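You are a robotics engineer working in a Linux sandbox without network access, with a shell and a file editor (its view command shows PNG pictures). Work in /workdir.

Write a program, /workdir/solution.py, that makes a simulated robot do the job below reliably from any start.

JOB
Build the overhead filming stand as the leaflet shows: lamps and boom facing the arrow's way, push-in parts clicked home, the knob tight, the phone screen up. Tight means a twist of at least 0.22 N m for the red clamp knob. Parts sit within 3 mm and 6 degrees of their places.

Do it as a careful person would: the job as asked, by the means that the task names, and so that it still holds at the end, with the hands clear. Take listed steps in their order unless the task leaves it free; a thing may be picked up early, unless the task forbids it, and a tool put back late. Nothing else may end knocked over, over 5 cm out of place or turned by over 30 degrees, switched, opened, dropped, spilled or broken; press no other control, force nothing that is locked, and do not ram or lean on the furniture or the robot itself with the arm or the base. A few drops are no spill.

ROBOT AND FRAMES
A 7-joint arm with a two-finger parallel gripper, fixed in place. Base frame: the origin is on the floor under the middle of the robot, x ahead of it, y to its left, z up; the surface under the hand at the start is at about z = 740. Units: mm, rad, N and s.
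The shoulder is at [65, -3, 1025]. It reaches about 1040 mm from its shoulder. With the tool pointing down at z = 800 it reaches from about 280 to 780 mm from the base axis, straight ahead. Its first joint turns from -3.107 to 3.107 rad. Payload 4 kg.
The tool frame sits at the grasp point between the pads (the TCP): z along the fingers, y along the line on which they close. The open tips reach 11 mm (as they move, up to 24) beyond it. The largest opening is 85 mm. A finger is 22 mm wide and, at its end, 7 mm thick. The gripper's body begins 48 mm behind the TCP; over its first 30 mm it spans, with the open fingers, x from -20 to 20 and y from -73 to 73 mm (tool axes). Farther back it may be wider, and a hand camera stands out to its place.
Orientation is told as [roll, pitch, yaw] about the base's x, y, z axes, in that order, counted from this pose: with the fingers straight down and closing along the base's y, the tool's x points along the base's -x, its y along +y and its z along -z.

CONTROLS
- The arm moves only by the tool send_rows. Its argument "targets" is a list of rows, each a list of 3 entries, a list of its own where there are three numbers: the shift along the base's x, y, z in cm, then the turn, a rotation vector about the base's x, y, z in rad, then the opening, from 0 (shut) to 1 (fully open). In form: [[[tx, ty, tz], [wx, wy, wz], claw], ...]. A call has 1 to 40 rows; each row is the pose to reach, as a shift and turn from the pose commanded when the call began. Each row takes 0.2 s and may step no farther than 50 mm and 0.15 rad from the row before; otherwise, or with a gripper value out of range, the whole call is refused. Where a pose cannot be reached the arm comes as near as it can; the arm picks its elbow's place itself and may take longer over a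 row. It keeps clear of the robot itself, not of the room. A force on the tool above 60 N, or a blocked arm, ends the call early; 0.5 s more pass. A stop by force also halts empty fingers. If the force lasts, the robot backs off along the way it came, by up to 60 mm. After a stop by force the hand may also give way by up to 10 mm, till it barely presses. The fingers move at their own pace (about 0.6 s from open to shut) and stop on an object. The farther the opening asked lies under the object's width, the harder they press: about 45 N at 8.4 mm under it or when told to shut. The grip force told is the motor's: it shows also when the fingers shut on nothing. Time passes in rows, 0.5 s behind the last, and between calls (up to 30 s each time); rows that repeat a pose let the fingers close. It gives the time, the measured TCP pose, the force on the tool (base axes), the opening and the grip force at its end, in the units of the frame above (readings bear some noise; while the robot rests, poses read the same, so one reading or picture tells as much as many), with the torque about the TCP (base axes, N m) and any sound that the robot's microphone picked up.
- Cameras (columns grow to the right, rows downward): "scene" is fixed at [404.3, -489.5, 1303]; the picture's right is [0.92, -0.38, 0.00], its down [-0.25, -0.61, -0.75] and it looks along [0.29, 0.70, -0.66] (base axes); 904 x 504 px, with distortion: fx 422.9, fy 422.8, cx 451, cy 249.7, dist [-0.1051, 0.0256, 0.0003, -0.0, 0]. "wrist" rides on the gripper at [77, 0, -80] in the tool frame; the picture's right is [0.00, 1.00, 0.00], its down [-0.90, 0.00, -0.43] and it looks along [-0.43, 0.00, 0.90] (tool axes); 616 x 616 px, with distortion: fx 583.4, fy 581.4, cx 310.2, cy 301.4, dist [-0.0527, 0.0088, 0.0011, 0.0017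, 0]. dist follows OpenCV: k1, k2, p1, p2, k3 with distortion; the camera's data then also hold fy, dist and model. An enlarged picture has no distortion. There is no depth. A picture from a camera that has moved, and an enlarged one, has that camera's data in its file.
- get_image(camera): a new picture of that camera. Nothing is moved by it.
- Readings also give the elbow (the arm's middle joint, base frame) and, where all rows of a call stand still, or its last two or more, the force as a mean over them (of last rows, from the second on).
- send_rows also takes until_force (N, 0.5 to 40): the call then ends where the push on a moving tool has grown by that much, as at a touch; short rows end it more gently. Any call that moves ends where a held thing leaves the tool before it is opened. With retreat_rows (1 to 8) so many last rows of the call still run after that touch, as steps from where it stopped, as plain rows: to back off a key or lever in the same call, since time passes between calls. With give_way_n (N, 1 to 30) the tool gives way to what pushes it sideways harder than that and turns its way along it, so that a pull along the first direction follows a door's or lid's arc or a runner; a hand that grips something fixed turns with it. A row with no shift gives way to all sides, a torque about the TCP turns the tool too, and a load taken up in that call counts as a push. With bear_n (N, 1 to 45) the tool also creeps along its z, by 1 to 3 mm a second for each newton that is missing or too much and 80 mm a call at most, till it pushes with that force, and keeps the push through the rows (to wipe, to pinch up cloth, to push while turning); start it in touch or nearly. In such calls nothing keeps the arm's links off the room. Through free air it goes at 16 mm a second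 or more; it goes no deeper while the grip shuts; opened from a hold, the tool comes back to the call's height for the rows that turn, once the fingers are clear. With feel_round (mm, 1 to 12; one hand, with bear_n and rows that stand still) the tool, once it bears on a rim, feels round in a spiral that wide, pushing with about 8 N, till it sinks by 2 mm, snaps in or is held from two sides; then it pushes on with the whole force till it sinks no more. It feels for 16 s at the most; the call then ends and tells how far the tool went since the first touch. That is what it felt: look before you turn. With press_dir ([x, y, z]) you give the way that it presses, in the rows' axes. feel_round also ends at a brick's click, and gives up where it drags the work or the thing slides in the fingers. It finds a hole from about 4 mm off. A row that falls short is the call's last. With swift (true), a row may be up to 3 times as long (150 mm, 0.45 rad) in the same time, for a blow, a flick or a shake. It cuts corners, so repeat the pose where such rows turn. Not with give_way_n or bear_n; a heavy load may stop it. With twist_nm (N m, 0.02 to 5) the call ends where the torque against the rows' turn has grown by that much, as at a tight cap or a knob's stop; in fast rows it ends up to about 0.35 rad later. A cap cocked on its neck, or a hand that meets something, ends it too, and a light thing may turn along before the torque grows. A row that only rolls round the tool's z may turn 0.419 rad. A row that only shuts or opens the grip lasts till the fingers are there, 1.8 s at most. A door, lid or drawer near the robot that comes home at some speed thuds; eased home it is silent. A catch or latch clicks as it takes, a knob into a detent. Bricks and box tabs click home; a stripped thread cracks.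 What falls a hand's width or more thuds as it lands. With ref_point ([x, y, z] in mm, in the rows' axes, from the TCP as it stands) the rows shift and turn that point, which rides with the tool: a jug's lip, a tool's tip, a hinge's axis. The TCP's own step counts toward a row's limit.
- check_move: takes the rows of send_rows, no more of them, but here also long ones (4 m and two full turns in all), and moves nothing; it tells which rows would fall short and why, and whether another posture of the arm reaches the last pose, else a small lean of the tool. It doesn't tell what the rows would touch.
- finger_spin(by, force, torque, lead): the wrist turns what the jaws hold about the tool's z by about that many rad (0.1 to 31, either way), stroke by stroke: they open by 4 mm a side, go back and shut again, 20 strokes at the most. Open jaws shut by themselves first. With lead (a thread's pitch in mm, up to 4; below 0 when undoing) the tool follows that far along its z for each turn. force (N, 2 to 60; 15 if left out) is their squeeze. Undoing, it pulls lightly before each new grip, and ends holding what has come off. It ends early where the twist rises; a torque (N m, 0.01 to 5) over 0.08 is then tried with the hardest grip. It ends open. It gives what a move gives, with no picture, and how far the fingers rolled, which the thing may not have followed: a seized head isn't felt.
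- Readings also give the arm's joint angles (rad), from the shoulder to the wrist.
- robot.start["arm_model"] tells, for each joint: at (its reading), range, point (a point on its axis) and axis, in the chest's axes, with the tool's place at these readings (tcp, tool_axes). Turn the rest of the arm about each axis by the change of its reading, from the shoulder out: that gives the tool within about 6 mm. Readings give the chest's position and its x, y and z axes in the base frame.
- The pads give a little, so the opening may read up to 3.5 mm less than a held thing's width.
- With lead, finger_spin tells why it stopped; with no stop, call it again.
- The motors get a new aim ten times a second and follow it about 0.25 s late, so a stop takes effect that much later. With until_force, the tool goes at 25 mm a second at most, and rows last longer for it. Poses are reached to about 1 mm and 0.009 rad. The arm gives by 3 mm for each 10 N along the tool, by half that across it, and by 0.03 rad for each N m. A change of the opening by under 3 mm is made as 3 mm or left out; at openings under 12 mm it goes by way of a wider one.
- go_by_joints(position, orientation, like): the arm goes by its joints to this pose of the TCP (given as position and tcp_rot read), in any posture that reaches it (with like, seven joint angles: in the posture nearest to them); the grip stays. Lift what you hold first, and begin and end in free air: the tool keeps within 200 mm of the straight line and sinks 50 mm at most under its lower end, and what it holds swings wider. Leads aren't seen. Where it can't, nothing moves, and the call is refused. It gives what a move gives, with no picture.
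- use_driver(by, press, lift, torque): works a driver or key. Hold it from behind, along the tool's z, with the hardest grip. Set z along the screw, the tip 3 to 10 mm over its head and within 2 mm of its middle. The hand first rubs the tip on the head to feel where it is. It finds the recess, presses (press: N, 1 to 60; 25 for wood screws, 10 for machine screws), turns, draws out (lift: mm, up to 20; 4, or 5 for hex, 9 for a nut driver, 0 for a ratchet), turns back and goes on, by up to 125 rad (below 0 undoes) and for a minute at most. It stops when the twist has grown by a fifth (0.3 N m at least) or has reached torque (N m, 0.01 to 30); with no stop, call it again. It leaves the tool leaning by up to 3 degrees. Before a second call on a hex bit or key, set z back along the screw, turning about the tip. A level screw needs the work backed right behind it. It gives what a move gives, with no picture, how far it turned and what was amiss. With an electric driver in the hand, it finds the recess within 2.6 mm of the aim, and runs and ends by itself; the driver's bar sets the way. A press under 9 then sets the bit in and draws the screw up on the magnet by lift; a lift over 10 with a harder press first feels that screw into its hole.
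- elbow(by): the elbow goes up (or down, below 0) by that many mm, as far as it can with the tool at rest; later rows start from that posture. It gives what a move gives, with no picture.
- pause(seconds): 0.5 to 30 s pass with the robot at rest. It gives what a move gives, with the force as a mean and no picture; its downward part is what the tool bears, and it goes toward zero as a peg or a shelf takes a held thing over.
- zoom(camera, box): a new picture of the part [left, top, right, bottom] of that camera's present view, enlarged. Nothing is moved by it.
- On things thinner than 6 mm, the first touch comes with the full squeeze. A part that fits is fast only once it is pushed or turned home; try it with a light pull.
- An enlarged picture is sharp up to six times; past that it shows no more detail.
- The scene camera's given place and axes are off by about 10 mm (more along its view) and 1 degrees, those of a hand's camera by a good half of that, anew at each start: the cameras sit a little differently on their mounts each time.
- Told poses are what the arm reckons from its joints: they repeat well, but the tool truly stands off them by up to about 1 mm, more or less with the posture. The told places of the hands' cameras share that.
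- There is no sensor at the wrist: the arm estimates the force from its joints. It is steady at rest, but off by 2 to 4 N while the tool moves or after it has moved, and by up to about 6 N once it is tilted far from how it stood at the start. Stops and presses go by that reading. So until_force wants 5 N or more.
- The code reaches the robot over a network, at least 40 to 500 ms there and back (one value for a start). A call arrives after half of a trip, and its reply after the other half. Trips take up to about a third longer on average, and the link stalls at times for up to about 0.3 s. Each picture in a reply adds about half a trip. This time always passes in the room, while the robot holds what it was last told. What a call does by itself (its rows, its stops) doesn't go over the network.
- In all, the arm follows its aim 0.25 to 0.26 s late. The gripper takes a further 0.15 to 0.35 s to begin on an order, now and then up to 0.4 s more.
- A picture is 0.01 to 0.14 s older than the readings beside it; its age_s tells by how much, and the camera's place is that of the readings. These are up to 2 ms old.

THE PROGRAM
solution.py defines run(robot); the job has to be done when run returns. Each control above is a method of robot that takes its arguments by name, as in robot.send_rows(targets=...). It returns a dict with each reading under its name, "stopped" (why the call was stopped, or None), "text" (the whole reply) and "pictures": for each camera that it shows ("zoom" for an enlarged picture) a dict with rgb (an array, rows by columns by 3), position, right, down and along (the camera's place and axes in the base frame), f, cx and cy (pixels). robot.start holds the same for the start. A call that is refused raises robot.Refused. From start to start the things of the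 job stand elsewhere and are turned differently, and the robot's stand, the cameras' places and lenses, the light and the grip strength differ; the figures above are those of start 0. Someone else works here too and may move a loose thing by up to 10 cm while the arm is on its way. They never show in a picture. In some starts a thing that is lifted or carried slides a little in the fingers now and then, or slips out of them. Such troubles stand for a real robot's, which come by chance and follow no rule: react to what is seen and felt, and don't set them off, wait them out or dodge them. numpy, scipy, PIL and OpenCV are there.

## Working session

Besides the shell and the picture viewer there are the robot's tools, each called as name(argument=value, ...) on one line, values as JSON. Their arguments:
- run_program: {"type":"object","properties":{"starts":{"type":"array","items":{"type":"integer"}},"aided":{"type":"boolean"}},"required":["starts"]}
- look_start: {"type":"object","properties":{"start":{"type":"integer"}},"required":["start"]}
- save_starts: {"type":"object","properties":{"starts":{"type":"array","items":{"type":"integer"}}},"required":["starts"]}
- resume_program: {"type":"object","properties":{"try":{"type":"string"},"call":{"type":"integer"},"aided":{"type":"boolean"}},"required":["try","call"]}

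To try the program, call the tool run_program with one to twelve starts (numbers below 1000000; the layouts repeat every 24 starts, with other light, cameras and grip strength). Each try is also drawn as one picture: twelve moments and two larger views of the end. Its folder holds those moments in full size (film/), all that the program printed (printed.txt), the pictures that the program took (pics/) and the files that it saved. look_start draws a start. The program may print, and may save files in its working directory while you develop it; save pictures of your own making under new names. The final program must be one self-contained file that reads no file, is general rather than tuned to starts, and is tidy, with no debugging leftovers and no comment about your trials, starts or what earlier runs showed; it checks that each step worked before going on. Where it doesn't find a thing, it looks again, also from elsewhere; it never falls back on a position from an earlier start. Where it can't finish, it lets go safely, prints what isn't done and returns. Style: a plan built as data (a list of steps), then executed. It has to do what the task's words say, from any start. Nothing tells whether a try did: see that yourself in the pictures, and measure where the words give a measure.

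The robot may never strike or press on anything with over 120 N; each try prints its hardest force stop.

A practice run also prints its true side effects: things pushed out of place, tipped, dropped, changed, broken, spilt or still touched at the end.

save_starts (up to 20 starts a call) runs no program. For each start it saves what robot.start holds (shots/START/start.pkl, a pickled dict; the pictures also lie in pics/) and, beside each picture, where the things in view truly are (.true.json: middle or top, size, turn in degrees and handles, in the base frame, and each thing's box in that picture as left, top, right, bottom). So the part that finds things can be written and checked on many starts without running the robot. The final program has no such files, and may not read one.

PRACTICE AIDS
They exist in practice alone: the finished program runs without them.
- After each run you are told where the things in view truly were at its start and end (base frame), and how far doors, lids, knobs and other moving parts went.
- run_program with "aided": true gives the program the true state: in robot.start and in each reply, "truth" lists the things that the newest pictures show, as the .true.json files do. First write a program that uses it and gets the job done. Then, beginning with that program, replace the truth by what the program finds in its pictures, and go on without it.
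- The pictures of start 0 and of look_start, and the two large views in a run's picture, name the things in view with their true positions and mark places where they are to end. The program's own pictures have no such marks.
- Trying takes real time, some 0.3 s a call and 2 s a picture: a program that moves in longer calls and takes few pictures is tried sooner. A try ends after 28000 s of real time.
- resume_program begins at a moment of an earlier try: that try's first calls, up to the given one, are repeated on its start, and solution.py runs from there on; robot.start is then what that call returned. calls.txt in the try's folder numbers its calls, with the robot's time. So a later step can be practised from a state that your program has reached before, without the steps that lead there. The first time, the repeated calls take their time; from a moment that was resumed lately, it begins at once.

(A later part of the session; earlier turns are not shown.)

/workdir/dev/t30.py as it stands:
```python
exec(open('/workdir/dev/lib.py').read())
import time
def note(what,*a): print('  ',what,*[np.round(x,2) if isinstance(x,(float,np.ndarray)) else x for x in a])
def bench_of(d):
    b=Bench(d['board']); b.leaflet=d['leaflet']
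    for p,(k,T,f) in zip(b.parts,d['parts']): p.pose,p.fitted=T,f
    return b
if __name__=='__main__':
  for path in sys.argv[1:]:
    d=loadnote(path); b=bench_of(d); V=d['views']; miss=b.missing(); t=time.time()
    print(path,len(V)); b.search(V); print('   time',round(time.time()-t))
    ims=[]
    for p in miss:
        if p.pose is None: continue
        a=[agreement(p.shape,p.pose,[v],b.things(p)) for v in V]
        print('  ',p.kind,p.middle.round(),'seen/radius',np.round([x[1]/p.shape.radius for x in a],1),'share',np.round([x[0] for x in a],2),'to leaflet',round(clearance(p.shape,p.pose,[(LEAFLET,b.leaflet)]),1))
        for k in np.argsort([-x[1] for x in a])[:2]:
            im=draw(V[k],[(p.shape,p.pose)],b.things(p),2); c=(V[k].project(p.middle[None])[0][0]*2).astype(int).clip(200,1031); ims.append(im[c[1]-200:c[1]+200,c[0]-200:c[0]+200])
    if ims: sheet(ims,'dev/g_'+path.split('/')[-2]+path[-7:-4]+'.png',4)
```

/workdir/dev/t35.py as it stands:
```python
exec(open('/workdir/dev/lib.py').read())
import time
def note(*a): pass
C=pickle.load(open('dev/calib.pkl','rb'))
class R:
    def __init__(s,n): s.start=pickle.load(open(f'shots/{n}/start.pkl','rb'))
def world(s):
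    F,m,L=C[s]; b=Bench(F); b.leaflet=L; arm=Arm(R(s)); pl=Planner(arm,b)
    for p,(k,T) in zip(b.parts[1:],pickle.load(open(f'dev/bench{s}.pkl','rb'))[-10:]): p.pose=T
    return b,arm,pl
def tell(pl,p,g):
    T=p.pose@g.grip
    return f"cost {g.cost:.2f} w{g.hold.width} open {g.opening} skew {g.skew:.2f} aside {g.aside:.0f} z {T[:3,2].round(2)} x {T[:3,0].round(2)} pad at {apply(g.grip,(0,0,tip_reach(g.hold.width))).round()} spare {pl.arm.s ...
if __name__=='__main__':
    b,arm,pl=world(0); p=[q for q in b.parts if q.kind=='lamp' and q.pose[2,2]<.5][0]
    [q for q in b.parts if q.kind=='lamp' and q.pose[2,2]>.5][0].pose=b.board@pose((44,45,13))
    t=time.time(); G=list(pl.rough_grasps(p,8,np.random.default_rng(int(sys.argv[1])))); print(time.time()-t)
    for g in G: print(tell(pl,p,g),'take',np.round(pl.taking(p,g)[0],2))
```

```bash
cd /workdir; cat src/d_view.py src/e_search.py src/e_search2.py
```

```text
# ---------------------------------------------------------------- pictures

def camera_pose(picture):
    T = np.eye(4)
    axes = np.array([picture["right"], picture["down"], picture["along"]], float).T
    T[:3, :3] = Rotation.from_matrix(axes).as_matrix()
    T[:3, 3] = picture["position"]
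    return T


class View:
    """A picture without distortion, and the pose of the camera that took it."""

    def __init__(self, picture, mount=None, hand=()):
        self.K = np.array([[picture["f"], 0, picture["cx"]],
                           [0, picture.get("fy", picture["f"]), picture["cy"]], [0, 0, 1.0]])
        self.rgb = np.ascontiguousarray(picture["rgb"], np.uint8)
        if "dist" in picture:
            self.rgb = cv2.undistort(self.rgb, self.K, np.array(picture["dist"], float))
        self.told = camera_pose(picture)
        self.mount = np.eye(4) if mount is None else mount
        self.hand = list(hand)
        self.tones = {}

    @property
    def pose(self):
        return self.told @ self.mount

    def project(self, points):
        """Pixels and depths of points."""
        local = apply(inverse(self.pose), points)
        depth = np.maximum(local[..., 2], 1e-3)
        return local[..., :2] / depth[..., None] * self.K.diagonal()[:2] + self.K[:2, 2], depth

    def covers(self, points, border=4):
        pixels, depth = self.project(points)
        size = np.array(self.rgb.shape[1::-1])
        return (depth > 20) & (pixels > border).all(-1) & (pixels < size - 1 - border).all(-1)

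    def shows(self, points, others):
        """Which points are in the picture and not behind the hand or the other things."""
        seen = self.covers(points)
        for shape, T in [*self.hand, *others]:
            if seen.any():
                back = inverse(T)
                seen[seen] = ~shape.hides(apply(back, self.pose[:3, 3]), apply(back, points[seen]))
        return seen

    def tone(self, blur):
        """The picture on a log scale, on which edges count alike in light and in shade."""
        if blur not in self.tones:
            self.tones = {blur: np.log(cv2.GaussianBlur(self.rgb.astype(np.float32), (0, 0), blur) + 25)}
        return self.tones[blur]


def lookup(image, pixels):
    pixels = np.ascontiguousarray(pixels, np.float32)
    return cv2.remap(image, pixels, None, cv2.INTER_LINEAR, borderMode=cv2.BORDER_REPLICATE)


# ---------------------------------------------------------------- fitting shapes to edges

FAINT_EDGE = 0.012
ANY = (-9, 9)
COLOURS = {  # ranges of red over green, green over blue, and green, on the log scale
    "red": ((0.3, 9), (-9, 0.25), ANY), "yellow": ((-0.1, 0.4), (0.3, 9), ANY),
    "brown": ((0.15, 0.5), (0.05, 0.5), ANY), "grey": ((-0.2, 0.22), (-9, 0.3), ANY),
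    "white": ((-0.2, 0.22), (-9, 0.25), (4.5, 9)), "dark": (ANY, ANY, (0, 4.8)),
    "glass": ((-0.2, 0.2), ANY, ANY)}


def find_edges(view, points, along, reach):
    """Searches across each projected edge, up to reach mm, for the picture's edge.

    Gives the normals of the planes of sight, the offsets in mm and the edges' clearness.
    """
    pixels, depth = view.project(points)
    tangent = unit(view.project(points + 0.1 * along)[0] - pixels)
    across = np.c_[-tangent[:, 1], tangent[:, 0]]
    scale = view.K[0, 0] / depth
    span = max(2.5, reach * float(np.median(scale)))
    stride = max(1.0, span / 14)
    steps = np.arange(-int(span / stride) - 2, int(span / stride) + 3) * stride
    image = view.tone(0.8 if stride < 1.5 else 1.6)
    line = pixels[:, None] + steps[:, None] * across[:, None]
    before, middle, after = (lookup(image, line + k * 1.5 * tangent[:, None]) for k in (-1, 0, 1))
    profile = (before + middle + after) / 3
    slope = np.linalg.norm(profile[:, 2:] - profile[:, :-2], axis=2) / 2
    aslant = np.linalg.norm(after - before, axis=2)[:, 2:-2] / 3 * stride
    a, b, c = slope[:, :-2], slope[:, 1:-1], slope[:, 2:]
    peak = (b >= a) & (b > c) & (aslant < 0.45 * b + 0.003)
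    clear = peak * b ** 2 / (b ** 2 + (2 * FAINT_EDGE) ** 2) * (b > 0.7 * FAINT_EDGE)
    merit = clear * (b / b.max(1, keepdims=True).clip(1e-6)) ** 0.25 * np.exp(-(steps[2:-2] / span) ** 2)
    rows, best = np.arange(len(points)), merit.argmax(1)
    a, b, c = a[rows, best], b[rows, best], c[rows, best]
    between = ((a - c) / np.minimum(2 * (a - 2 * b + c), -1e-9)).clip(-0.5, 0.5)
    offset = (steps[2:-2][best] + between * stride) / scale
    slant = ((pixels - view.K[:2, 2]) / view.K.diagonal()[:2] * across).sum(1)
    return np.c_[across, -slant] @ view.pose[:3, :3].T, offset, clear[rows, best]


def visible_edges(shape, T, view, others, most=500):
    """Points, directions and lengths, in the shape's frame, of its edges that a view shows."""
    eye = apply(inverse(T), view.pose[:3, 3])
    index = shape.outline(eye)
    index = index[view.shows(apply(T, shape.points[index]), others)]
    skip = len(index) // most + 1
    index = index[::skip]
    points, along = shape.points[index], shape.along[index]
    size = shape.size[index] * skip * np.linalg.norm(np.cross(along, unit(points - eye)), axis=1)
    return points, along, size


def edge_terms(view, T, edges, reach):
    """One view's part in a least-squares step: points, normals, offsets and weights."""
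    points, along, size = edges
    points = apply(T, points)
    normals, offset, clear = find_edges(view, points, along @ T[:3, :3].T, reach)
    pixel = float(np.median(view.project(points)[1])) / view.K[0, 0]
    noise = max(0.35 * reach, 0.6 * pixel)
    return points, normals, offset, size * clear / (noise ** 2 + offset ** 2) / 8


def slopes(points, normals, about):
    return np.c_[normals, np.cross(points - about, normals)]


def nudged(T, step, about):
    return shifted(turned(T, step[3:], about), step[:3])


def fit(shape, T, views, others=(), reaches=(5, 3, 2, 1.2, 0.7, 0.4), slack=None):
    """The pose near T that lays the shape's edges on those in the views.

    slack tells how far T may be off: along and about the three axes of a frame.
    """
    axes, spread = slack or (np.eye(3), (30, 30, 30, 0.7, 0.7, 0.7))
    scaled = np.kron(np.eye(2), axes) / spread
    prior = scaled @ scaled.T
    first = T
    for reach in reaches:
        sights = [(view, visible_edges(shape, T, view, others)) for view in views]
        for _ in range(3):
            about = apply(T, shape.middle)
            moved = np.r_[about - apply(first, shape.middle), turn_between(first, T)]
            A, b = prior.copy(), -prior @ moved
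            for view, edges in sights:
                if len(edges[0]) > 5:
                    points, normals, offset, weight = edge_terms(view, T, edges, reach)
                    J = slopes(points, normals, about)
                    A += J.T @ (J * weight[:, None])
                    b += J.T @ (offset * weight)
            T = nudged(T, np.linalg.solve(A, b), about)
    return T


def agreement(shape, T, views, others=(), tolerance=0.5):
    """The share of the shape's visible edges that the views bear out, and their length in mm."""
    good = total = 0.0
    for view in views:
        points, along, size = visible_edges(shape, T, view, others)
        if len(points) > 5:
            points = apply(T, points)
            _, offset, clear = find_edges(view, points, along @ T[:3, :3].T, 2 * tolerance)
            pixel = view.project(points)[1] / view.K[0, 0]
            good += (size * clear * np.exp(-offset ** 2 / (tolerance ** 2 + pixel ** 2))).sum()
            total += size.sum()
    return good / max(total, 1e-6), total


def colouring(shape, T, views, others=(), colours=tuple(COLOURS)):
    """How much of the shape's faces the views show in their colours, and how much they show in all."""
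    good = total = 1e-6
    for view in views:
        eye, points = apply(inverse(T), view.pose[:3, 3]), shape.skin + 0.1 * shape.skin_normals
        facing = (unit(eye - points) * shape.skin_normals).sum(1)
        index = np.flatnonzero((facing > 0.15) & np.isin(shape.skin_colours, colours))
        index = index[~shape.hides(eye, points[index]) & view.shows(apply(T, points[index]), others)]
        if len(index):
            red, green, blue = lookup(view.tone(0.8), view.project(apply(T, points[index]))[0][None])[0].T
            tone = np.c_[red - green, green - blue, green]
            low, high = np.array([COLOURS[c] for c in shape.skin_colours[index]]).transpose(2, 0, 1)
            good += facing[index] @ ((tone > low) & (tone < high)).all(1)
            total += facing[index].sum()
    return good, total


def calibrate(shape, T, views, mount, others=(), reaches=(12, 9, 7, 5, 4, 3, 2, 1.5)):
    """Fits the shape's pose together with the camera's error on its mount (changed in place)."""
    prior = np.diag(1 / np.array([50, 50, 50, 0.5, 0.5, 0.5, 6, 6, 6, 0.02, 0.02, 0.02]) ** 2)
    for reach in reaches:
        sights = [(view, visible_edges(shape, T, view, others, 900)) for view in views]
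        for _ in range(3):
            about = apply(T, shape.middle)
            A = prior.copy()
            b = -prior @ np.r_[np.zeros(6), mount[:3, 3], turn_between(np.eye(4), mount)]
            for view, edges in sights:
                if len(edges[0]) > 5:
                    points, normals, offset, weight = edge_terms(view, T, edges, reach)
                    local = apply(inverse(view.pose), points), normals @ view.pose[:3, :3]
                    J = np.c_[slopes(points, normals, about), -slopes(*local, 0)]
                    weight *= 30 / max(weight.sum(), 30)
                    A += J.T @ (J * weight[:, None])
                    b += J.T @ (offset * weight)
            step = np.linalg.solve(A, b)
            T = nudged(T, step[:6], about)
            mount[:] = mount @ pose(step[6:9], step[9:])
    return T


def guess_mount(poses, views, mount):
    """One pose and the camera's error on its mount (changed in place) from the poses fitted in single views."""
    sightings = [inverse(view.pose) @ T for T, view in zip(poses, views)]

    def errors(x):
        T = poses[0] @ pose(x[:3], x[3:6])
        offs = [inverse(T) @ view.told @ pose(x[6:9], x[9:]) @ seen for view, seen in zip(views, sightings)]
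        return np.concatenate([x[6:9] / 10, x[9:] / 0.02,
                               *(np.r_[D[:3, 3], 100 * turn_between(np.eye(4), D)] for D in offs)])

    x = least_squares(errors, np.zeros(12), loss="soft_l1").x
    mount[:] = pose(x[6:9], x[9:])
    return poses[0] @ pose(x[:3], x[3:6])


# ---------------------------------------------------------------- finding the foot

TABLE_HEIGHT = 740.0
WARMTH = {"wood": 0.45, "blue": -0.5, "yellow": 1.3, "dark": 0.0}


def spot_foot(view, middle, radius, cell, yaws, extent):
    """The foot's rough pose and its merit, by matching warm and cold colours on the table's plane.

    extent is the half size of the piece of board round the foot that is matched.
    """
    height = TABLE_HEIGHT + BOARD_THICKNESS
    ticks = np.arange(-radius - extent, radius + extent, cell)
    ground = np.stack([*np.meshgrid(ticks, ticks), np.zeros((len(ticks),) * 2)], -1) + [*middle[:2], height + 8]
    tone = view.tone(1.6)
    warmth = lookup(tone[..., 0] - tone[..., 2], view.project(ground)[0]).clip(-0.8, 1.2)
    seen = view.covers(ground)
    if not seen.any():
        return np.eye(4), 0.0
    warmth[~seen] = np.median(warmth[seen])
    side = int(extent / cell)
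    best = np.eye(4), 0.0
    for yaw in yaws:
        pattern = np.zeros((2 * side + 1,) * 2, np.float32)
        for solid in (*BOARD.solids, *FOOT.solids):
            hull = cv2.convexHull(np.int32(16 * (apply(spin(yaw), solid.corners)[:, :2] / cell + side)))
            cv2.fillConvexPoly(pattern, hull, WARMTH[solid.colour], shift=4)
        pattern -= cv2.blur(pattern, (side // 2 * 2 + 1,) * 2)
        merit = cv2.matchTemplate(warmth, pattern - pattern.mean(), cv2.TM_CCORR) / (pattern ** 2).sum()
        row, column = np.unravel_index(merit.argmax(), merit.shape)
        if merit[row, column] > best[1]:
            best = pose([*ground[row + side, column + side, :2], height], (0, 0, yaw)), float(merit[row, column])
    return best


def fit_foot(view, guess, radius):
    """The foot's pose in one view and its agreement, from a rough guess."""
    yaws = heading(guess[:3, 0]) + np.radians(np.arange(-9, 10, 3))
    rough = spot_foot(view, guess[:3, 3], radius, 1.5, yaws, 90)[0]
    fits = [fit(FOOT, shifted(rough, (rough[:3, 3] - view.pose[:3, 3]) * farther), [view],
                reaches=(8, 6, 4, 3, 2, 1.2, 0.7)) for farther in (0, 0.025, -0.025)]
    return max(((T, agreement(FOOT, T, [view])[0]) for T in fits), key=second)




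# ---------------------------------------------------------------- finding the parts

FOLDS = {"microphone": 0, "lamp": 1, "column": 4, "boom": 1, "knob": 0, "weight": 0, "cradle": 2, "phone": 1}
DIRECTIONS = 8
TILE = 96.0


def sphere(count):
    z, t = 1 - (2 * np.arange(count) + 1) / count, np.arange(count) * PI * (3 - 5 ** 0.5)
    return np.c_[np.sqrt(1 - z ** 2) * np.cos(t), np.sqrt(1 - z ** 2) * np.sin(t), z]


SIGHTS = sphere(160)


@cache
def sketches(kind, count=48):
    """Evenly spread points, with their directions, on a part's outline as seen from each of SIGHTS."""
    shape, found = SHAPES[kind], []
    for sight in SIGHTS:
        index = shape.outline(shape.middle + 450 * sight)
        run = np.cumsum(shape.size[index] * np.linalg.norm(np.cross(shape.along[index], sight), axis=1))
        index = index[np.searchsorted(run, (np.arange(count) + 0.5) / count * run[-1])]
        found.append([shape.points[index] - shape.middle, shape.along[index]])
    return np.float32(found)


def turns_at_rest(kind, tilts, grain):
    """Rotations of a part at the given tilts, so close together that its rim moves by about grain."""
    shape, folds = SHAPES[kind], FOLDS[kind]
    girth = np.linalg.norm(shape.corners[:, :2] - shape.middle[:2], axis=1).max()
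    turns = []
    for tilt in tilts:
        flat = abs(np.sin(tilt)) < 0.01
        yaws = 1 if flat else int(np.ceil(2 * PI * shape.radius * abs(np.sin(tilt)) / grain))
        rolls = int(np.ceil(2 * PI * girth / grain / folds)) if folds else 1
        rolls = 4 // folds if folds and abs(np.cos(tilt)) < 0.01 else rolls
        turns += [spin(2 * PI * i / yaws) @ pose(turn=(0, tilt, 0)) @ spin(2 * PI * k / rolls / max(folds, 1))
                  for i in range(yaws) for k in range(rolls)]
    return np.array(turns)[:, :3, :3]


def edge_maps(view, known, blur):
    """How much each pixel speaks for an edge in each direction, leaving out those of known things."""
    tone = view.tone(0.8)
    dx, dy = (cv2.Sobel(tone, cv2.CV_32F, k, 1 - k, scale=1 / 8) for k in (1, 0))
    xx, yy, xy = (cv2.blur((a * b).sum(2), (3, 3)) for a, b in ((dx, dx), (dy, dy), (dx, dy)))
    strength = np.hypot(xx - yy, 2 * xy)
    clear, angle = strength / (strength + (4 * FAINT_EDGE) ** 2), np.arctan2(2 * xy, xx - yy)
    unknown = np.ones(clear.shape, np.uint8)
    for shape, T in known:
        points, along, size = visible_edges(shape, T, view, (), 9000)
        ends = [view.project(apply(T, points + k * along * shape.step / 2))[0] for k in (-1, 1)]
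        cv2.polylines(unknown, list(np.int32(np.stack(ends, 1).round())), False, 0, 5)
    free = np.ones(clear.shape, np.uint8)
    for shape, T in view.hand:
        for solid in shape.solids:
            corners = view.project(apply(T, solid.corners))[0].clip(-9000, 9000)
            cv2.fillConvexPoly(free, cv2.convexHull(np.int32(corners)), 0)
    free = cv2.erode(free, np.ones((9, 9)))
    maps = []
    for k in range(DIRECTIONS):
        response = clear * unknown * free * np.cos(angle - 2 * PI * k / DIRECTIONS).clip(0) ** 2
        response = cv2.GaussianBlur(cv2.dilate(response, np.ones((blur, blur))), (0, 0), blur / 3)
        response = (response - 0.6 * cv2.blur(response, (41, 41)) - 0.15) * free
        maps.append(np.pad(response, ((1, 1), (0, 0))))
    return np.float32(np.vstack(maps))


def votes(kind, turns, lifts, places, view, maps):
    """One view's votes for a part's middle at each lift over each place, with the matching turn."""
    sight = unit(view.pose[:3, 3] - places.mean(0) - lifts[:, None] * UP)
    nearest = (np.einsum("rji,rj->ri", turns, sight) @ SIGHTS.T).argmax(1)
    points, along = np.einsum("rij,rkmj->krmi", turns, sketches(kind)[nearest])
    points = (points + lifts[:, None, None] * UP).reshape(-1, 3)
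    ends = [view.project(places.mean(0) + points + k * along.reshape(-1, 3))[0] for k in (0, 1)]
    right, down = (ends[1] - ends[0]).T
    direction = np.round(np.arctan2(right, -down) / PI * DIRECTIONS) % DIRECTIONS
    lens = view.K @ view.pose[:3, :3].T
    a, b = np.float32(points @ lens.T).T[:, :, None], np.float32((places - view.pose[:3, 3]) @ lens.T).T
    depth, rows = np.maximum(a[2] + b[2], 1), view.rgb.shape[0]
    u, v = (a[0] + b[0]) / depth, ((a[1] + b[1]) / depth).clip(-1, rows)
    v += np.float32(1 + direction * (rows + 2))[:, None]
    return cv2.remap(maps, u, v, cv2.INTER_NEAREST).reshape(len(turns), -1, len(places)).mean(1)


def guesses(kind, tilts, tiles, views, maps, ground, cell):
    """Rough poses of a part at rest on the tiles, the best first."""
    shape = SHAPES[kind]
    turns = turns_at_rest(kind, tilts, 1.5 * cell)
    lifts = -((shape.corners - shape.middle) @ turns[:, 2].T).min(0)
    ticks = np.arange(cell / 2, TILE, cell) - TILE / 2
    grid = np.array([(x, y, 0) for x in ticks for y in ticks])
    found = []
    for tile in tiles:
        places = tile + grid
        places[:, 2] = ground(places)
        watching = [(view, m) for view, m in zip(views, maps) if view.covers(places[::7] + 30 * UP).any()]
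        for first in range(0, len(turns), 100):
            some = slice(first, first + 100)
            total = sum((votes(kind, turns[some], lifts[some], places, view, m) for view, m in watching),
                        np.zeros((len(turns[some]), len(places))))
            for index in np.argsort(-total, axis=None)[:30]:
                r, p = np.unravel_index(index, total.shape)
                T = pose(places[p] + lifts[some][r] * UP)
                T[:3, :3] = turns[some][r]
                found.append((total[r, p], T @ pose(-shape.middle)))
    return [T for _, T in sorted(found, key=lambda guess: -guess[0])]
```

```bash
cd /workdir; tail -n +80 runs/031_start24/notes.txt; ls runs/031_start24 | tail -40; cat dev/build.py dev/lib.py; cat dev/t50.py
```

```text
  [32] locate lamp m 0.66 d [-0.64  0.4  -0.23] [ 0.  -0.   0.3] at [996.79 240.5  753.14] rpy [ -7.8 -90.  -27.1]
  grasp None
  park lamp cost 5.93 w 36 skew 0.28 open 85.0 grip [ 18.45  16.64 101.54] rpy [ -18.4  -28.2 -172.9]
  [33] before grasp lamp m 0.74 d [ 0.87  0.72 -1.11] [0.3 0.5 0.6] at [997.66 241.23 752.02] rpy [ -7.5 -89.4 -26.8]
trouble: the fingers closed to 0.0 mm on the lamp
  why 
  [34] locate lamp m 0.07 d [ 5.71 -2.48  0.96] [-146.9  103.9    0.9] at [1003.37  238.75  752.99] rpy [ 27.4  90.  171.1]
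  [35] search for ['lamp'] in 4 views
  found lamp 1 0.17 [904.37 300.92 782.1 ]
  found lamp 2 0.72 [978.11 270.46 752.12]
  seek crad [449 -73 754] t0; boom [721 -10 778] t0; phon [ 555 -235  763] t0; knob [522 324 758] t0; weig [509 233 757] t0; weig [332 152 751] t6; lamp [978 270 752] t86; colu [641 246 834] t0
  [36] locate lamp m 0.73 d [-0.57 -0.29  0.04] [-0.  -0.5 -0.1] at [995.32 227.88 748.63] rpy [ -1.9 -86.1 -65.4]
  grasp None
  park lamp None
trouble: no way to take the lamp
  why 
  [37] locate lamp m 0.72 d [ 2.14  0.26 -1.74] [ 0.2 -0.2  0.2] at [997.46 228.15 746.89] rpy [  2.3 -86.  -69.4]
  grasp None
  park lamp None
trouble: no way to take the lamp
  why 
  [38] locate lamp m 0.71 d [ 0.57 -0.15 -0.29] [-0.  -0.  -0.1] at [998.02 228.   746.61] rpy [  2.2 -86.  -69.5]
  grasp None
  park lamp None
trouble: no way to take the lamp
  why 
not done: right lamp
n021_in_hand_lamp.jpg
n022.pkl
n022_host_foot.jpg
n023.pkl
n023_in_hand_lamp.jpg
n024.pkl
n024_host_foot.jpg
n025.pkl
n025_in_hand_lamp.jpg
n026.pkl
n026_host_foot.jpg
n027.pkl
n027_inspect_lamp.jpg
n028.pkl
n028_locate_lamp.jpg
n029.pkl
n029_before_grasp_lamp.jpg
n030.pkl
n030_locate_lamp.jpg
n031.pkl
n032.pkl
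n032_locate_lamp.jpg
n033.pkl
n033_before_grasp_lamp.jpg
n034.pkl
n034_locate_lamp.jpg
n035.pkl
n036.pkl
n036_locate_lamp.jpg
n037.pkl
n037_locate_lamp.jpg
n038.pkl
n038_locate_lamp.jpg
notes.txt
pics
printed.txt
solution.py
state0.pkl
state1.pkl
state2.pkl
"""build.py [resume state file] -> debug solution.py ; build.py final -> clean solution.py"""
import glob,sys,re
s=''.join(open(f).read().rstrip()+'\n\n\n' for f in sorted(glob.glob('/workdir/src/*.py')))
s=re.sub(r'\n{4,}','\n\n\n',s)
if sys.argv[1:]==['final']:
    s=re.sub(r'^ *note\(.*\)\n','',s,flags=re.M)
else:
    s+=f'RESUME = {(sys.argv[1:] or [''])[0].strip('-')!r}\nUPTO = {(sys.argv[2:] or [99])[0]}\n'+open('/workdir/dev/x_note.py').read()
open('/workdir/solution.py','w').write(s.rstrip()+'\n')
compile(s,'solution.py','exec')
import glob,json,pickle,sys,os
import numpy as np
np.set_printoptions(precision=3,suppress=True,linewidth=160)
from PIL import Image
for _f in sorted(glob.glob('/workdir/src/*.py')): exec(compile(open(_f).read(),_f,'exec'))
def loadpic(path):
    c=json.load(open(path.replace('.png','.json')))
    c['rgb']=np.array(Image.open(path).convert('RGB'))
    return c
def draw(view,items,others=(),scale=1,colour=(0,255,0),img=None):
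    im=cv2.resize(view.rgb,None,fx=scale,fy=scale,interpolation=cv2.INTER_CUBIC) if img is None else img
    for sh,T in items:
        p,a,s=visible_edges(sh,T,view,others,5000)
        if len(p)==0: continue
        for q in view.project(apply(T,p))[0]:
            cv2.circle(im,tuple(int(x) for x in np.round(((q+.5)*scale-.5)*16)),10,colour,-1,cv2.LINE_AA,4)
    return im
def sheet(ims,out,cols=3,w=None):
    if w: ims=[cv2.resize(i,(w,int(i.shape[0]*w/i.shape[1])),interpolation=cv2.INTER_AREA) for i in ims]
    H=max(i.shape[0] for i in ims);W=max(i.shape[1] for i in ims);n=(len(ims)+cols-1)//cols
    M=np.zeros((H*n,W*cols,3),np.uint8)
    for k,i in enumerate(ims): M[k//cols*H:k//cols*H+i.shape[0],k%cols*W:k%cols*W+i.shape[1]]=i
    Image.fromarray(M).save(out)
def show(T): return f"{T[:3,3].round(2)} rpy {Rotation.from_matrix(T[:3,:3]).as_euler('xyz',degrees=True).round(2)}"
def fitdims(make,dims,cases,free=None,reaches=(2,1.2,.7,.4,.3,.2,.2),others=(),slack=None):
    """cases: list of [T, views]; joint fit of dims and poses"""
    dims=dict(dims); free=free or list(dims); d0=dict(dims)
    for reach in reaches:
        sh=make(**dims)
        every=lambda s:[x for so in s.solids for x in (so,*so.holes)]
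        ends=lambda s:[np.vstack(c) for c in zip(*(x.edges[:2] for x in every(s)))]
        a,b=ends(sh); Ds=[]
        for k in free:
            a2,b2=ends(make(**{**dims,k:dims[k]+.01})); Ds.append(((a2-a)/.01,(b2-b)/.01))
        nf=len(free); n=nf+6*len(cases); A=np.zeros((n,n)); B=np.zeros(n)
        A[range(nf),range(nf)]=1/2.**2; B[:nf]=[(d0[k]-dims[k])/4 for k in free]
        for ci,c in enumerate(cases):
            T=c[0]; about=apply(T,sh.middle); o=nf+6*ci
            A[range(o,o+6),range(o,o+6)]+=1/np.array(c[2] if len(c)>2 else [10,10,10,.2,.2,.2])**2
            for v in c[1]:
                e=visible_edges(sh,T,v,others,3000)
                if len(e[0])<6: continue
                P,N,off,w=edge_terms(v,T,e,reach)
                u=(((e[0][:,None]-a)*(b-a)).sum(2)/((b-a)**2).sum(1).clip(1e-9)).clip(0,1)
                dist=np.linalg.norm(a+u[...,None]*(b-a)-e[0][:,None],axis=2); j=dist.argmin(1); u=u[np.arange(len(j)),j][:,None]
                J=np.zeros((len(P),n)); Nl=N@T[:3,:3]
                for i,(da,db) in enumerate(Ds): J[:,i]=((da[j]*(1-u)+db[j]*u)*Nl).sum(1)
                J[:,o:o+6]=slopes(P,N,about)
                A+=J.T@(J*w[:,None]); B+=J.T@(off*w)
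        x=np.linalg.solve(A,B); sd=np.sqrt(np.diag(np.linalg.inv(A)))
        for i,k in enumerate(free): dims[k]+=x[i]
        for ci,c in enumerate(cases): c[0]=nudged(c[0],x[nf+6*ci:nf+6*ci+6],apply(c[0],sh.middle))
    print({k:f'{dims[k]:.2f}±{sd[i]:.2f}' for i,k in enumerate(free)})
    return dims
def loadsurvey(path):
    d=pickle.load(open(path,'rb')); d['mount']=np.eye(4); d['views']={}
    for e in d['log']:
        K=e['K']; T=e['told']
        v=View(dict(f=K[0,0],fy=K[1,1],cx=K[0,2],cy=K[1,2],rgb=cv2.imdecode(e['jpg'],1),position=T[:3,3],right=T[:3,0],down=T[:3,1],along=T[:3,2]),d['mount'],[(finger_shape(round(e['gap'])),T@inverse(d['camera']))])
        v.tool=e['tool']; d['views'].setdefault(e['kind'],[]).append(v)
    return d
def loadnote(path):
    d=pickle.load(open(path,'rb')); V=[]
    for K,T,tool,gap,jpg in d['views']:
        V.append(View(dict(f=K[0,0],fy=K[1,1],cx=K[0,2],cy=K[1,2],rgb=cv2.imdecode(jpg,1),position=T[:3,3],right=T[:3,0],down=T[:3,1],along=T[:3,2]),d['mount'],[(finger_shape(round(gap)),tool)]))
    d['views']=V
    return d
exec(open('/workdir/dev/t40.py').read().split("if __name__=='__main__':\n    d,b")[0])
exec(open('/workdir/dev/t35.py').read().split("if __name__")[0].split("import time")[1]); import time
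b,arm,pl=world(0); p=[q for q in b.parts if q.kind=='lamp' and q.pose[2,2]<.5][0]
q=[q for q in b.parts if q.kind=='lamp' and q.pose[2,2]>.5][0]; q.pose=b.board@pose((44,45,13)); q.fitted=True
q=b.parts[-1]; q.pose=b.board@pose((-40,-43,13)); q.fitted=True
arm.reading=dict(arm.reading,t=float(sys.argv[1]))
def move(T):
    r=pl.route(T); print('  route',len(r),'room',round(pl.room(r),1)); arm.aim=T; arm.reading['joint angles']=[0]*6+[arm.roll(T)]
for aside in (-1.4,-.25):
    try:
        T=pl.vantage(p.middle,380,aside,.6,p); C=T@CAMERA; print('vantage',C[:3,3].round(),C[:3,2].round(2)); move(T)
    except Trouble as e: print(e)
t=time.time(); g=pl.parking(p); print(time.time()-t, tell(pl,p,g), show(g.seat))
arm.opening=g.opening; move(backed(p.pose@g.grip,BACK_OFF))
arm.load,arm.grip,arm.opening=p,g.held,0; arm.reading['finger_gap']=g.hold.width; arm.aim=shifted(p.pose@g.grip,LIFT*UP)
print(who(b,p.shape,arm.aim@inverse(arm.grip),p),who(b,hand_shape(36),arm.aim,p))
move(shifted(g.seat@g.held,HOVER*UP))
```

View /workdir/runs/031_start24/n029_before_grasp_lamp.jpg

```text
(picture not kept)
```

View /workdir/runs/031_start24/n028_locate_lamp.jpg

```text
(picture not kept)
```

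```bash
cd /workdir; ls runs/031_start24/ | grep -v '^n0'; ls runs/031_start24/film; sed -n '135,165p' runs/031_start24/calls.txt | cut -c1-250; grep -n -A12 'STEP 2' runs/031_start48/notes.txt | head -30; cat dev/x_note.py; cat dev/t35.py; cat dev/t40.py
```

```text
calls.txt
film
film.png
log.txt
notes.txt
pics
printed.txt
solution.py
state0.pkl
state1.pkl
state2.pkl
00_0s.png
01_17s.png
02_44s.png
03_93s.png
04_119s.png
05_171s.png
06_215s.png
07_266s.png
08_340s.png
09_405s.png
10_548s.png
11_638s.png
135 301.2 s get_image
136 304.3 s send_rows
137 304.3 s get_image
138 305.6 s send_rows
139 305.6 s get_image
140 340.2 s send_rows
141 344.8 s send_rows
142 344.9 s get_image
143 348.3 s send_rows
144 350.6 s send_rows
145 351.9 s send_rows
146 353.5 s send_rows
147 356.9 s send_rows
148 358.9 s send_rows
149 363.6 s send_rows
150 368.0 s send_rows
151 368.1 s get_image
152 369.3 s send_rows
153 369.4 s get_image
154 372.3 s send_rows
155 372.3 s get_image
156 374.1 s send_rows
157 374.2 s get_image
158 376.3 s send_rows
159 376.4 s get_image
160 381.1 s send_rows
161 385.6 s send_rows
162 386.8 s send_rows
163 386.9 s get_image
164 400.6 s send_rows
165 405.3 s send_rows
57:STEP 2 right lamp after call 126 t 276.3 wall 378 cpu 82 {'send_rows': 228, 'get_image': 49, 'zoom': 16, 'elbow': 2}
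58-  [22] locate lamp m 0.65 d [ 1.36 -0.09 -1.32] [ 0. -0. -0.] at [988.7  282.35 752.17] rpy [ 46.6 -90.  -47.9]
59-  grasp None
60-  park lamp cost 6.89 w 36 skew 0.31 open 85.0 grip [17.83 28.67 89.86] rpy [ 19.2 -31.8 177.3]
61-  [23] before grasp lamp m 0.69 d [-1.07  1.6  -1.26] [-0.   1.3  0.7] at [987.62 283.95 750.91] rpy [ -1.4 -88.7   0.8]
62-trouble: the fingers closed to 0.0 mm on the lamp
63-  why 
64-  [24] locate lamp m 0.12 d [14.9   0.08  1.75] [ 0.  -1.3  1.4] at [1002.52  284.03  752.66] rpy [ 96.4 -90.  -95.5]
65-  [25] search for ['lamp'] in 4 views
66-  found lamp 1 0.18 [783.81  -7.15 784.8 ]
67-  found lamp 2 0.59 [956.62 270.96 754.28]
68-  seek crad [449 -72 754] t0; boom [721  -9 778] t0; phon [ 555 -235  764] t0; knob [522 325 758] t0; weig [509 234 758] t0; weig [332 153 750] t0; lamp [957 271 754] t90; colu [640 247 835] t0
69-  [26] locate lamp m 0.67 d [ 0.38 -0.02 -0.51] [ 0.  -0.   0.4] at [996.62 247.59 753.56] rpy [-65.1 -90.   35. ]
import pickle as _pickle, os as _os, traceback as _tb
from PIL import Image as _Image
np.set_printoptions(precision=2, suppress=True, linewidth=170)
_n = [0, 0]
_O = {}
_notes = open('notes.txt', 'w'); _print = print
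def print(*a):
    _print(*a, file=_notes, flush=True)
    if str(a[0]).startswith(('trouble', 'not done', 'the stand', 'left')): _print(*a)
import time as _time
_T = {}; _t0 = _time.time(); _log = open('log.txt', 'w')
def _show(T): return f"{T[:3,3]} rpy {Rotation.from_matrix(T[:3,:3]).as_euler('xyz',degrees=True).round(1)}"
def _pack(views): return [(v.K, v.told, v.hand[0][1], v.gap, cv2.imencode('.jpg', v.rgb, [1, 95])[1]) for v in views]
def _state():
    b, arm = _O['bench'], _O['arm']
    return dict(board=b.board, leaflet=b.leaflet, mount=arm.mount, parts=[(p.kind, p.pose, p.fitted) for p in b.parts], aim=arm.aim, gap=arm.gap, opening=arm.opening, snaps=arm.snaps, pops=arm.pops)
def note(what, *a):
    if a and isinstance(a[0], Part) and len(a) == 4:
        part, T, worth, views = a
        _n[0] += 1
        was = T if part.pose is None else part.pose
        print(f"  [{_n[0]}] {what} {part.kind} m {worth:.2f} d {T[:3,3]-was[:3,3]} {np.degrees(turn_between(was,T)).round(1)} at {_show(T)}")
        ims = []
        for v in views:
            im = v.rgb.copy()
            p = visible_edges(part.shape, T, v, _O['bench'].things(part), 500)[0]
            for q in v.project(apply(T, p))[0]:
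                cv2.circle(im, tuple(int(x) for x in np.round(q * 16)), 10, (0, 255, 0), -1, cv2.LINE_AA, 4)
            ims.append(im)
        _Image.fromarray(np.hstack(ims)).save(f"n{_n[0]:03d}_{what.replace(' ','_')}_{part.kind}.jpg", quality=85)
        _pickle.dump(dict(_state(), what=what, kind=part.kind, T=T, prior=part.pose, index=_O['bench'].parts.index(part) if part in _O['bench'].parts else None, views=_pack(views)), open(f"n{_n[0]:03d}.pkl", "wb"))
    elif a and isinstance(a[0], Bench):
        print(' ', what, '; '.join(f"{p.kind[:4]} " + ('MISSING' if p.pose is None else f"{p.middle.round().astype(int)} t{np.degrees(np.arccos(min(1,p.pose[2,2]))):.0f}") for p in a[0].parts if not p.fitted))
    elif what == 'STEP':
        B = _O['builder']
        print(f"STEP {a[0]} {PLAN[a[0]].name} after call {_n[1]} t {B.arm.reading['t']} wall {_time.time()-_t0:.0f} cpu {_time.process_time():.0f}", {k: round(v) for k, v in _T.items()})
        _pickle.dump(dict(_state(), step=a[0], call=_n[1], stand={k: B.bench.parts.index(p) for k, p in B.stand.items()}, shoulder=B.arm.shoulder,
                          lens=(B.arm.lens.K, B.arm.lens.rgb.shape)), open(f"state{a[0]}.pkl", "wb"))
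    else:
        print(" ", what, *[f"cost {x.cost:.2f} w {x.hold.width} skew {x.skew:.2f} open {x.opening} grip {_show(x.grip @ DOWN)}" if isinstance(x, Grasp) else round(float(x), 2) if isinstance(x, float) else x for x in a])
def _keep(cls, name):
    old = cls.__init__
    def init(self, *a): _O[name] = self; old(self, *a)
    cls.__init__ = init
_keep(Arm, 'arm'); _keep(Bench, 'bench'); _keep(Builder, 'builder')
_view = Arm.view
def _view2(self, picture):
    v = _view(self, picture); v.gap = self.gap; return v
Arm.view = _view2
_search = Bench.search
def _search2(self, views, *a):
    _n[0] += 1
    _pickle.dump(dict(_state(), what='search', views=_pack(views)), open(f"n{_n[0]:03d}.pkl", "wb"))
    print(f"  [{_n[0]}] search for", [p.kind for p in self.missing()], 'in', len(views), 'views')
    return _search(self, views, *a)
Bench.search = _search2
class _Spy:
    def __init__(self, robot): self._r = robot
    def __getattr__(self, name):
        f = getattr(self._r, name)
        if name in ('start', 'Refused'): return f
        def call(**k):
            t0 = _time.time(); r = f(**k); _n[1] += 1; _T[name] = _T.get(name, 0) + _time.time() - t0
            if name == 'send_rows':
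                _log.write(f"{_n[1]} t {r['t']} rows {len(k['targets'])} p {r['position']} rot {r['tcp_rot']} F {r['wrist_force']} M {r['ft_torque']} gap {r['finger_gap']} q {r['joint angles']} stop {r['stopped']}\n"); _log.flush()
            opts = {a: b for a, b in k.items() if a not in ('targets', 'press_dir')}
            if name == 'send_rows':
                extra = [l for l in r['text'].split('\n') if not any(l.startswith(x) for x in ('t:', 'position', 'tcp_rot', 'wrist_force', 'ft_torque', 'finger_gap', 'grip_force', 'joint', 'elbow', 'chest', 'mean'))]
                if 'bear_n' in opts or extra:
                    print(f"      > {_n[1]} t {r['t']} {opts} F {r['wrist_force']} Mz {r['ft_torque'][2]} gap {r['finger_gap']} p {r['position']}", ' | '.join(extra).replace("the commanded pose now lies on the row's line, as far along as the tool got", '').replace('the force on the tool changed by as much as was asked', 'force')[:260])
            return r
        return call
_run = run
def run(robot):
    robot = _Spy(robot)
    if not RESUME:
        del PLAN[UPTO:]
        return _run(robot)
    d = _pickle.load(open(RESUME, 'rb')); _n[1] = d['call']
    arm = Arm.__new__(Arm); _O['arm'] = arm
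    arm.robot, arm.reading, arm.aim, arm.opening, arm.mount, arm.snaps, arm.pops, arm.shoulder = robot, robot.start, d['aim'], d['opening'], d['mount'], d.get('snaps', d.get('clicks')), d.get('pops', 0), d['shoulder']
    arm.load = arm.grip = None; arm.width = 0
    K, size = d['lens']
    arm.lens = View(dict(f=K[0,0], fy=K[1,1], cx=K[0,2], cy=K[1,2], rgb=np.zeros(size, np.uint8), position=[0,0,0], right=[1,0,0], down=[0,1,0], along=[0,0,1]))
    b = Bench(d['board']); b.leaflet = d['leaflet']
    for p, (k, T, f) in zip(b.parts, d['parts']): p.pose, p.fitted = T, f
    sc = Scout.__new__(Scout); sc.arm, sc.bench, sc.planner = arm, b, Planner(arm, b)
    B = Builder(sc); B.stand = {k: b.parts[i] for k, i in d['stand'].items()}
    print('left', [s.name for s in B.build(PLAN[d['step']:UPTO])]); B.withdraw()
exec(open('/workdir/dev/lib.py').read())
import time
def note(*a): pass
C=pickle.load(open('dev/calib.pkl','rb'))
class R:
    def __init__(s,n): s.start=pickle.load(open(f'shots/{n}/start.pkl','rb'))
def world(s):
    F,m,L=C[s]; b=Bench(F); b.leaflet=L; arm=Arm(R(s)); pl=Planner(arm,b)
    for p,(k,T) in zip(b.parts[1:],pickle.load(open(f'dev/bench{s}.pkl','rb'))[-10:]): p.pose=T
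    return b,arm,pl
def tell(pl,p,g):
    T=p.pose@g.grip
    return f"cost {g.cost:.2f} w{g.hold.width} open {g.opening} skew {g.skew:.2f} aside {g.aside:.0f} z {T[:3,2].round(2)} x {T[:3,0].round(2)} pad at {apply(g.grip,(0,0,tip_reach(g.hold.width))).round()} spare {pl.arm.spare(T):.0f}"
if __name__=='__main__':
    b,arm,pl=world(0); p=[q for q in b.parts if q.kind=='lamp' and q.pose[2,2]<.5][0]
    [q for q in b.parts if q.kind=='lamp' and q.pose[2,2]>.5][0].pose=b.board@pose((44,45,13))
    t=time.time(); G=list(pl.rough_grasps(p,8,np.random.default_rng(int(sys.argv[1])))); print(time.time()-t)
    for g in G: print(tell(pl,p,g),'take',np.round(pl.taking(p,g)[0],2))
exec(open('/workdir/dev/t30.py').read().split("if __name__")[0])
class R:
    def __init__(s,n): s.start=pickle.load(open(f'shots/{n}/start.pkl','rb'))
def scene(path):
    d=loadnote(path) if '/n' in path else pickle.load(open(path,'rb'))
    b=bench_of(d); arm=Arm(R(0)); arm.aim=d['aim']; arm.opening=d['opening']; arm.reading=dict(arm.reading,finger_gap=d['gap']); arm.reading['joint angles']=[0]*6+[arm.roll(arm.aim)]
    return d,b,arm,Planner(arm,b)
def who(b,shape,T,part=None,most=20):
    names={id(BOARD):'board',id(LEAFLET):'leaflet',id(TABLE):'table',id(WALL):'wall',id(EASEL):'easel',**{id(v):k for k,v in SHAPES.items()}}
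    return {names[id(s)]:round(c,1) for s,U in b.obstacles(part) for c in [clearance(shape,T,[(s,U)],most)] if c<most}
if __name__=='__main__':
    d,b,arm,pl=scene('runs/020_start12/n025.pkl'); p=b.parts[d['index']]
    print(show(p.pose),show(b.leaflet),show(b.board))
    for g in pl.neat_grasps(p):
        T=p.pose@g.grip
        if T[2,2]<-.25 and arm.spare(T)>-15 and g.hold.width==36:
            print(g.hold.centre,T[:3,2].round(2),T[:3,0].round(2),T[:3,3].round(),'spare',[round(arm.spare(U)) for U in (T,backed(T,BACK_OFF),shifted(T,LIFT*UP))],who(b,hand_shape(56),T,p),round(clearance(hand_shape(56),T,[(p.shape,p.pose)]),1),pl.taking(p,g))
```

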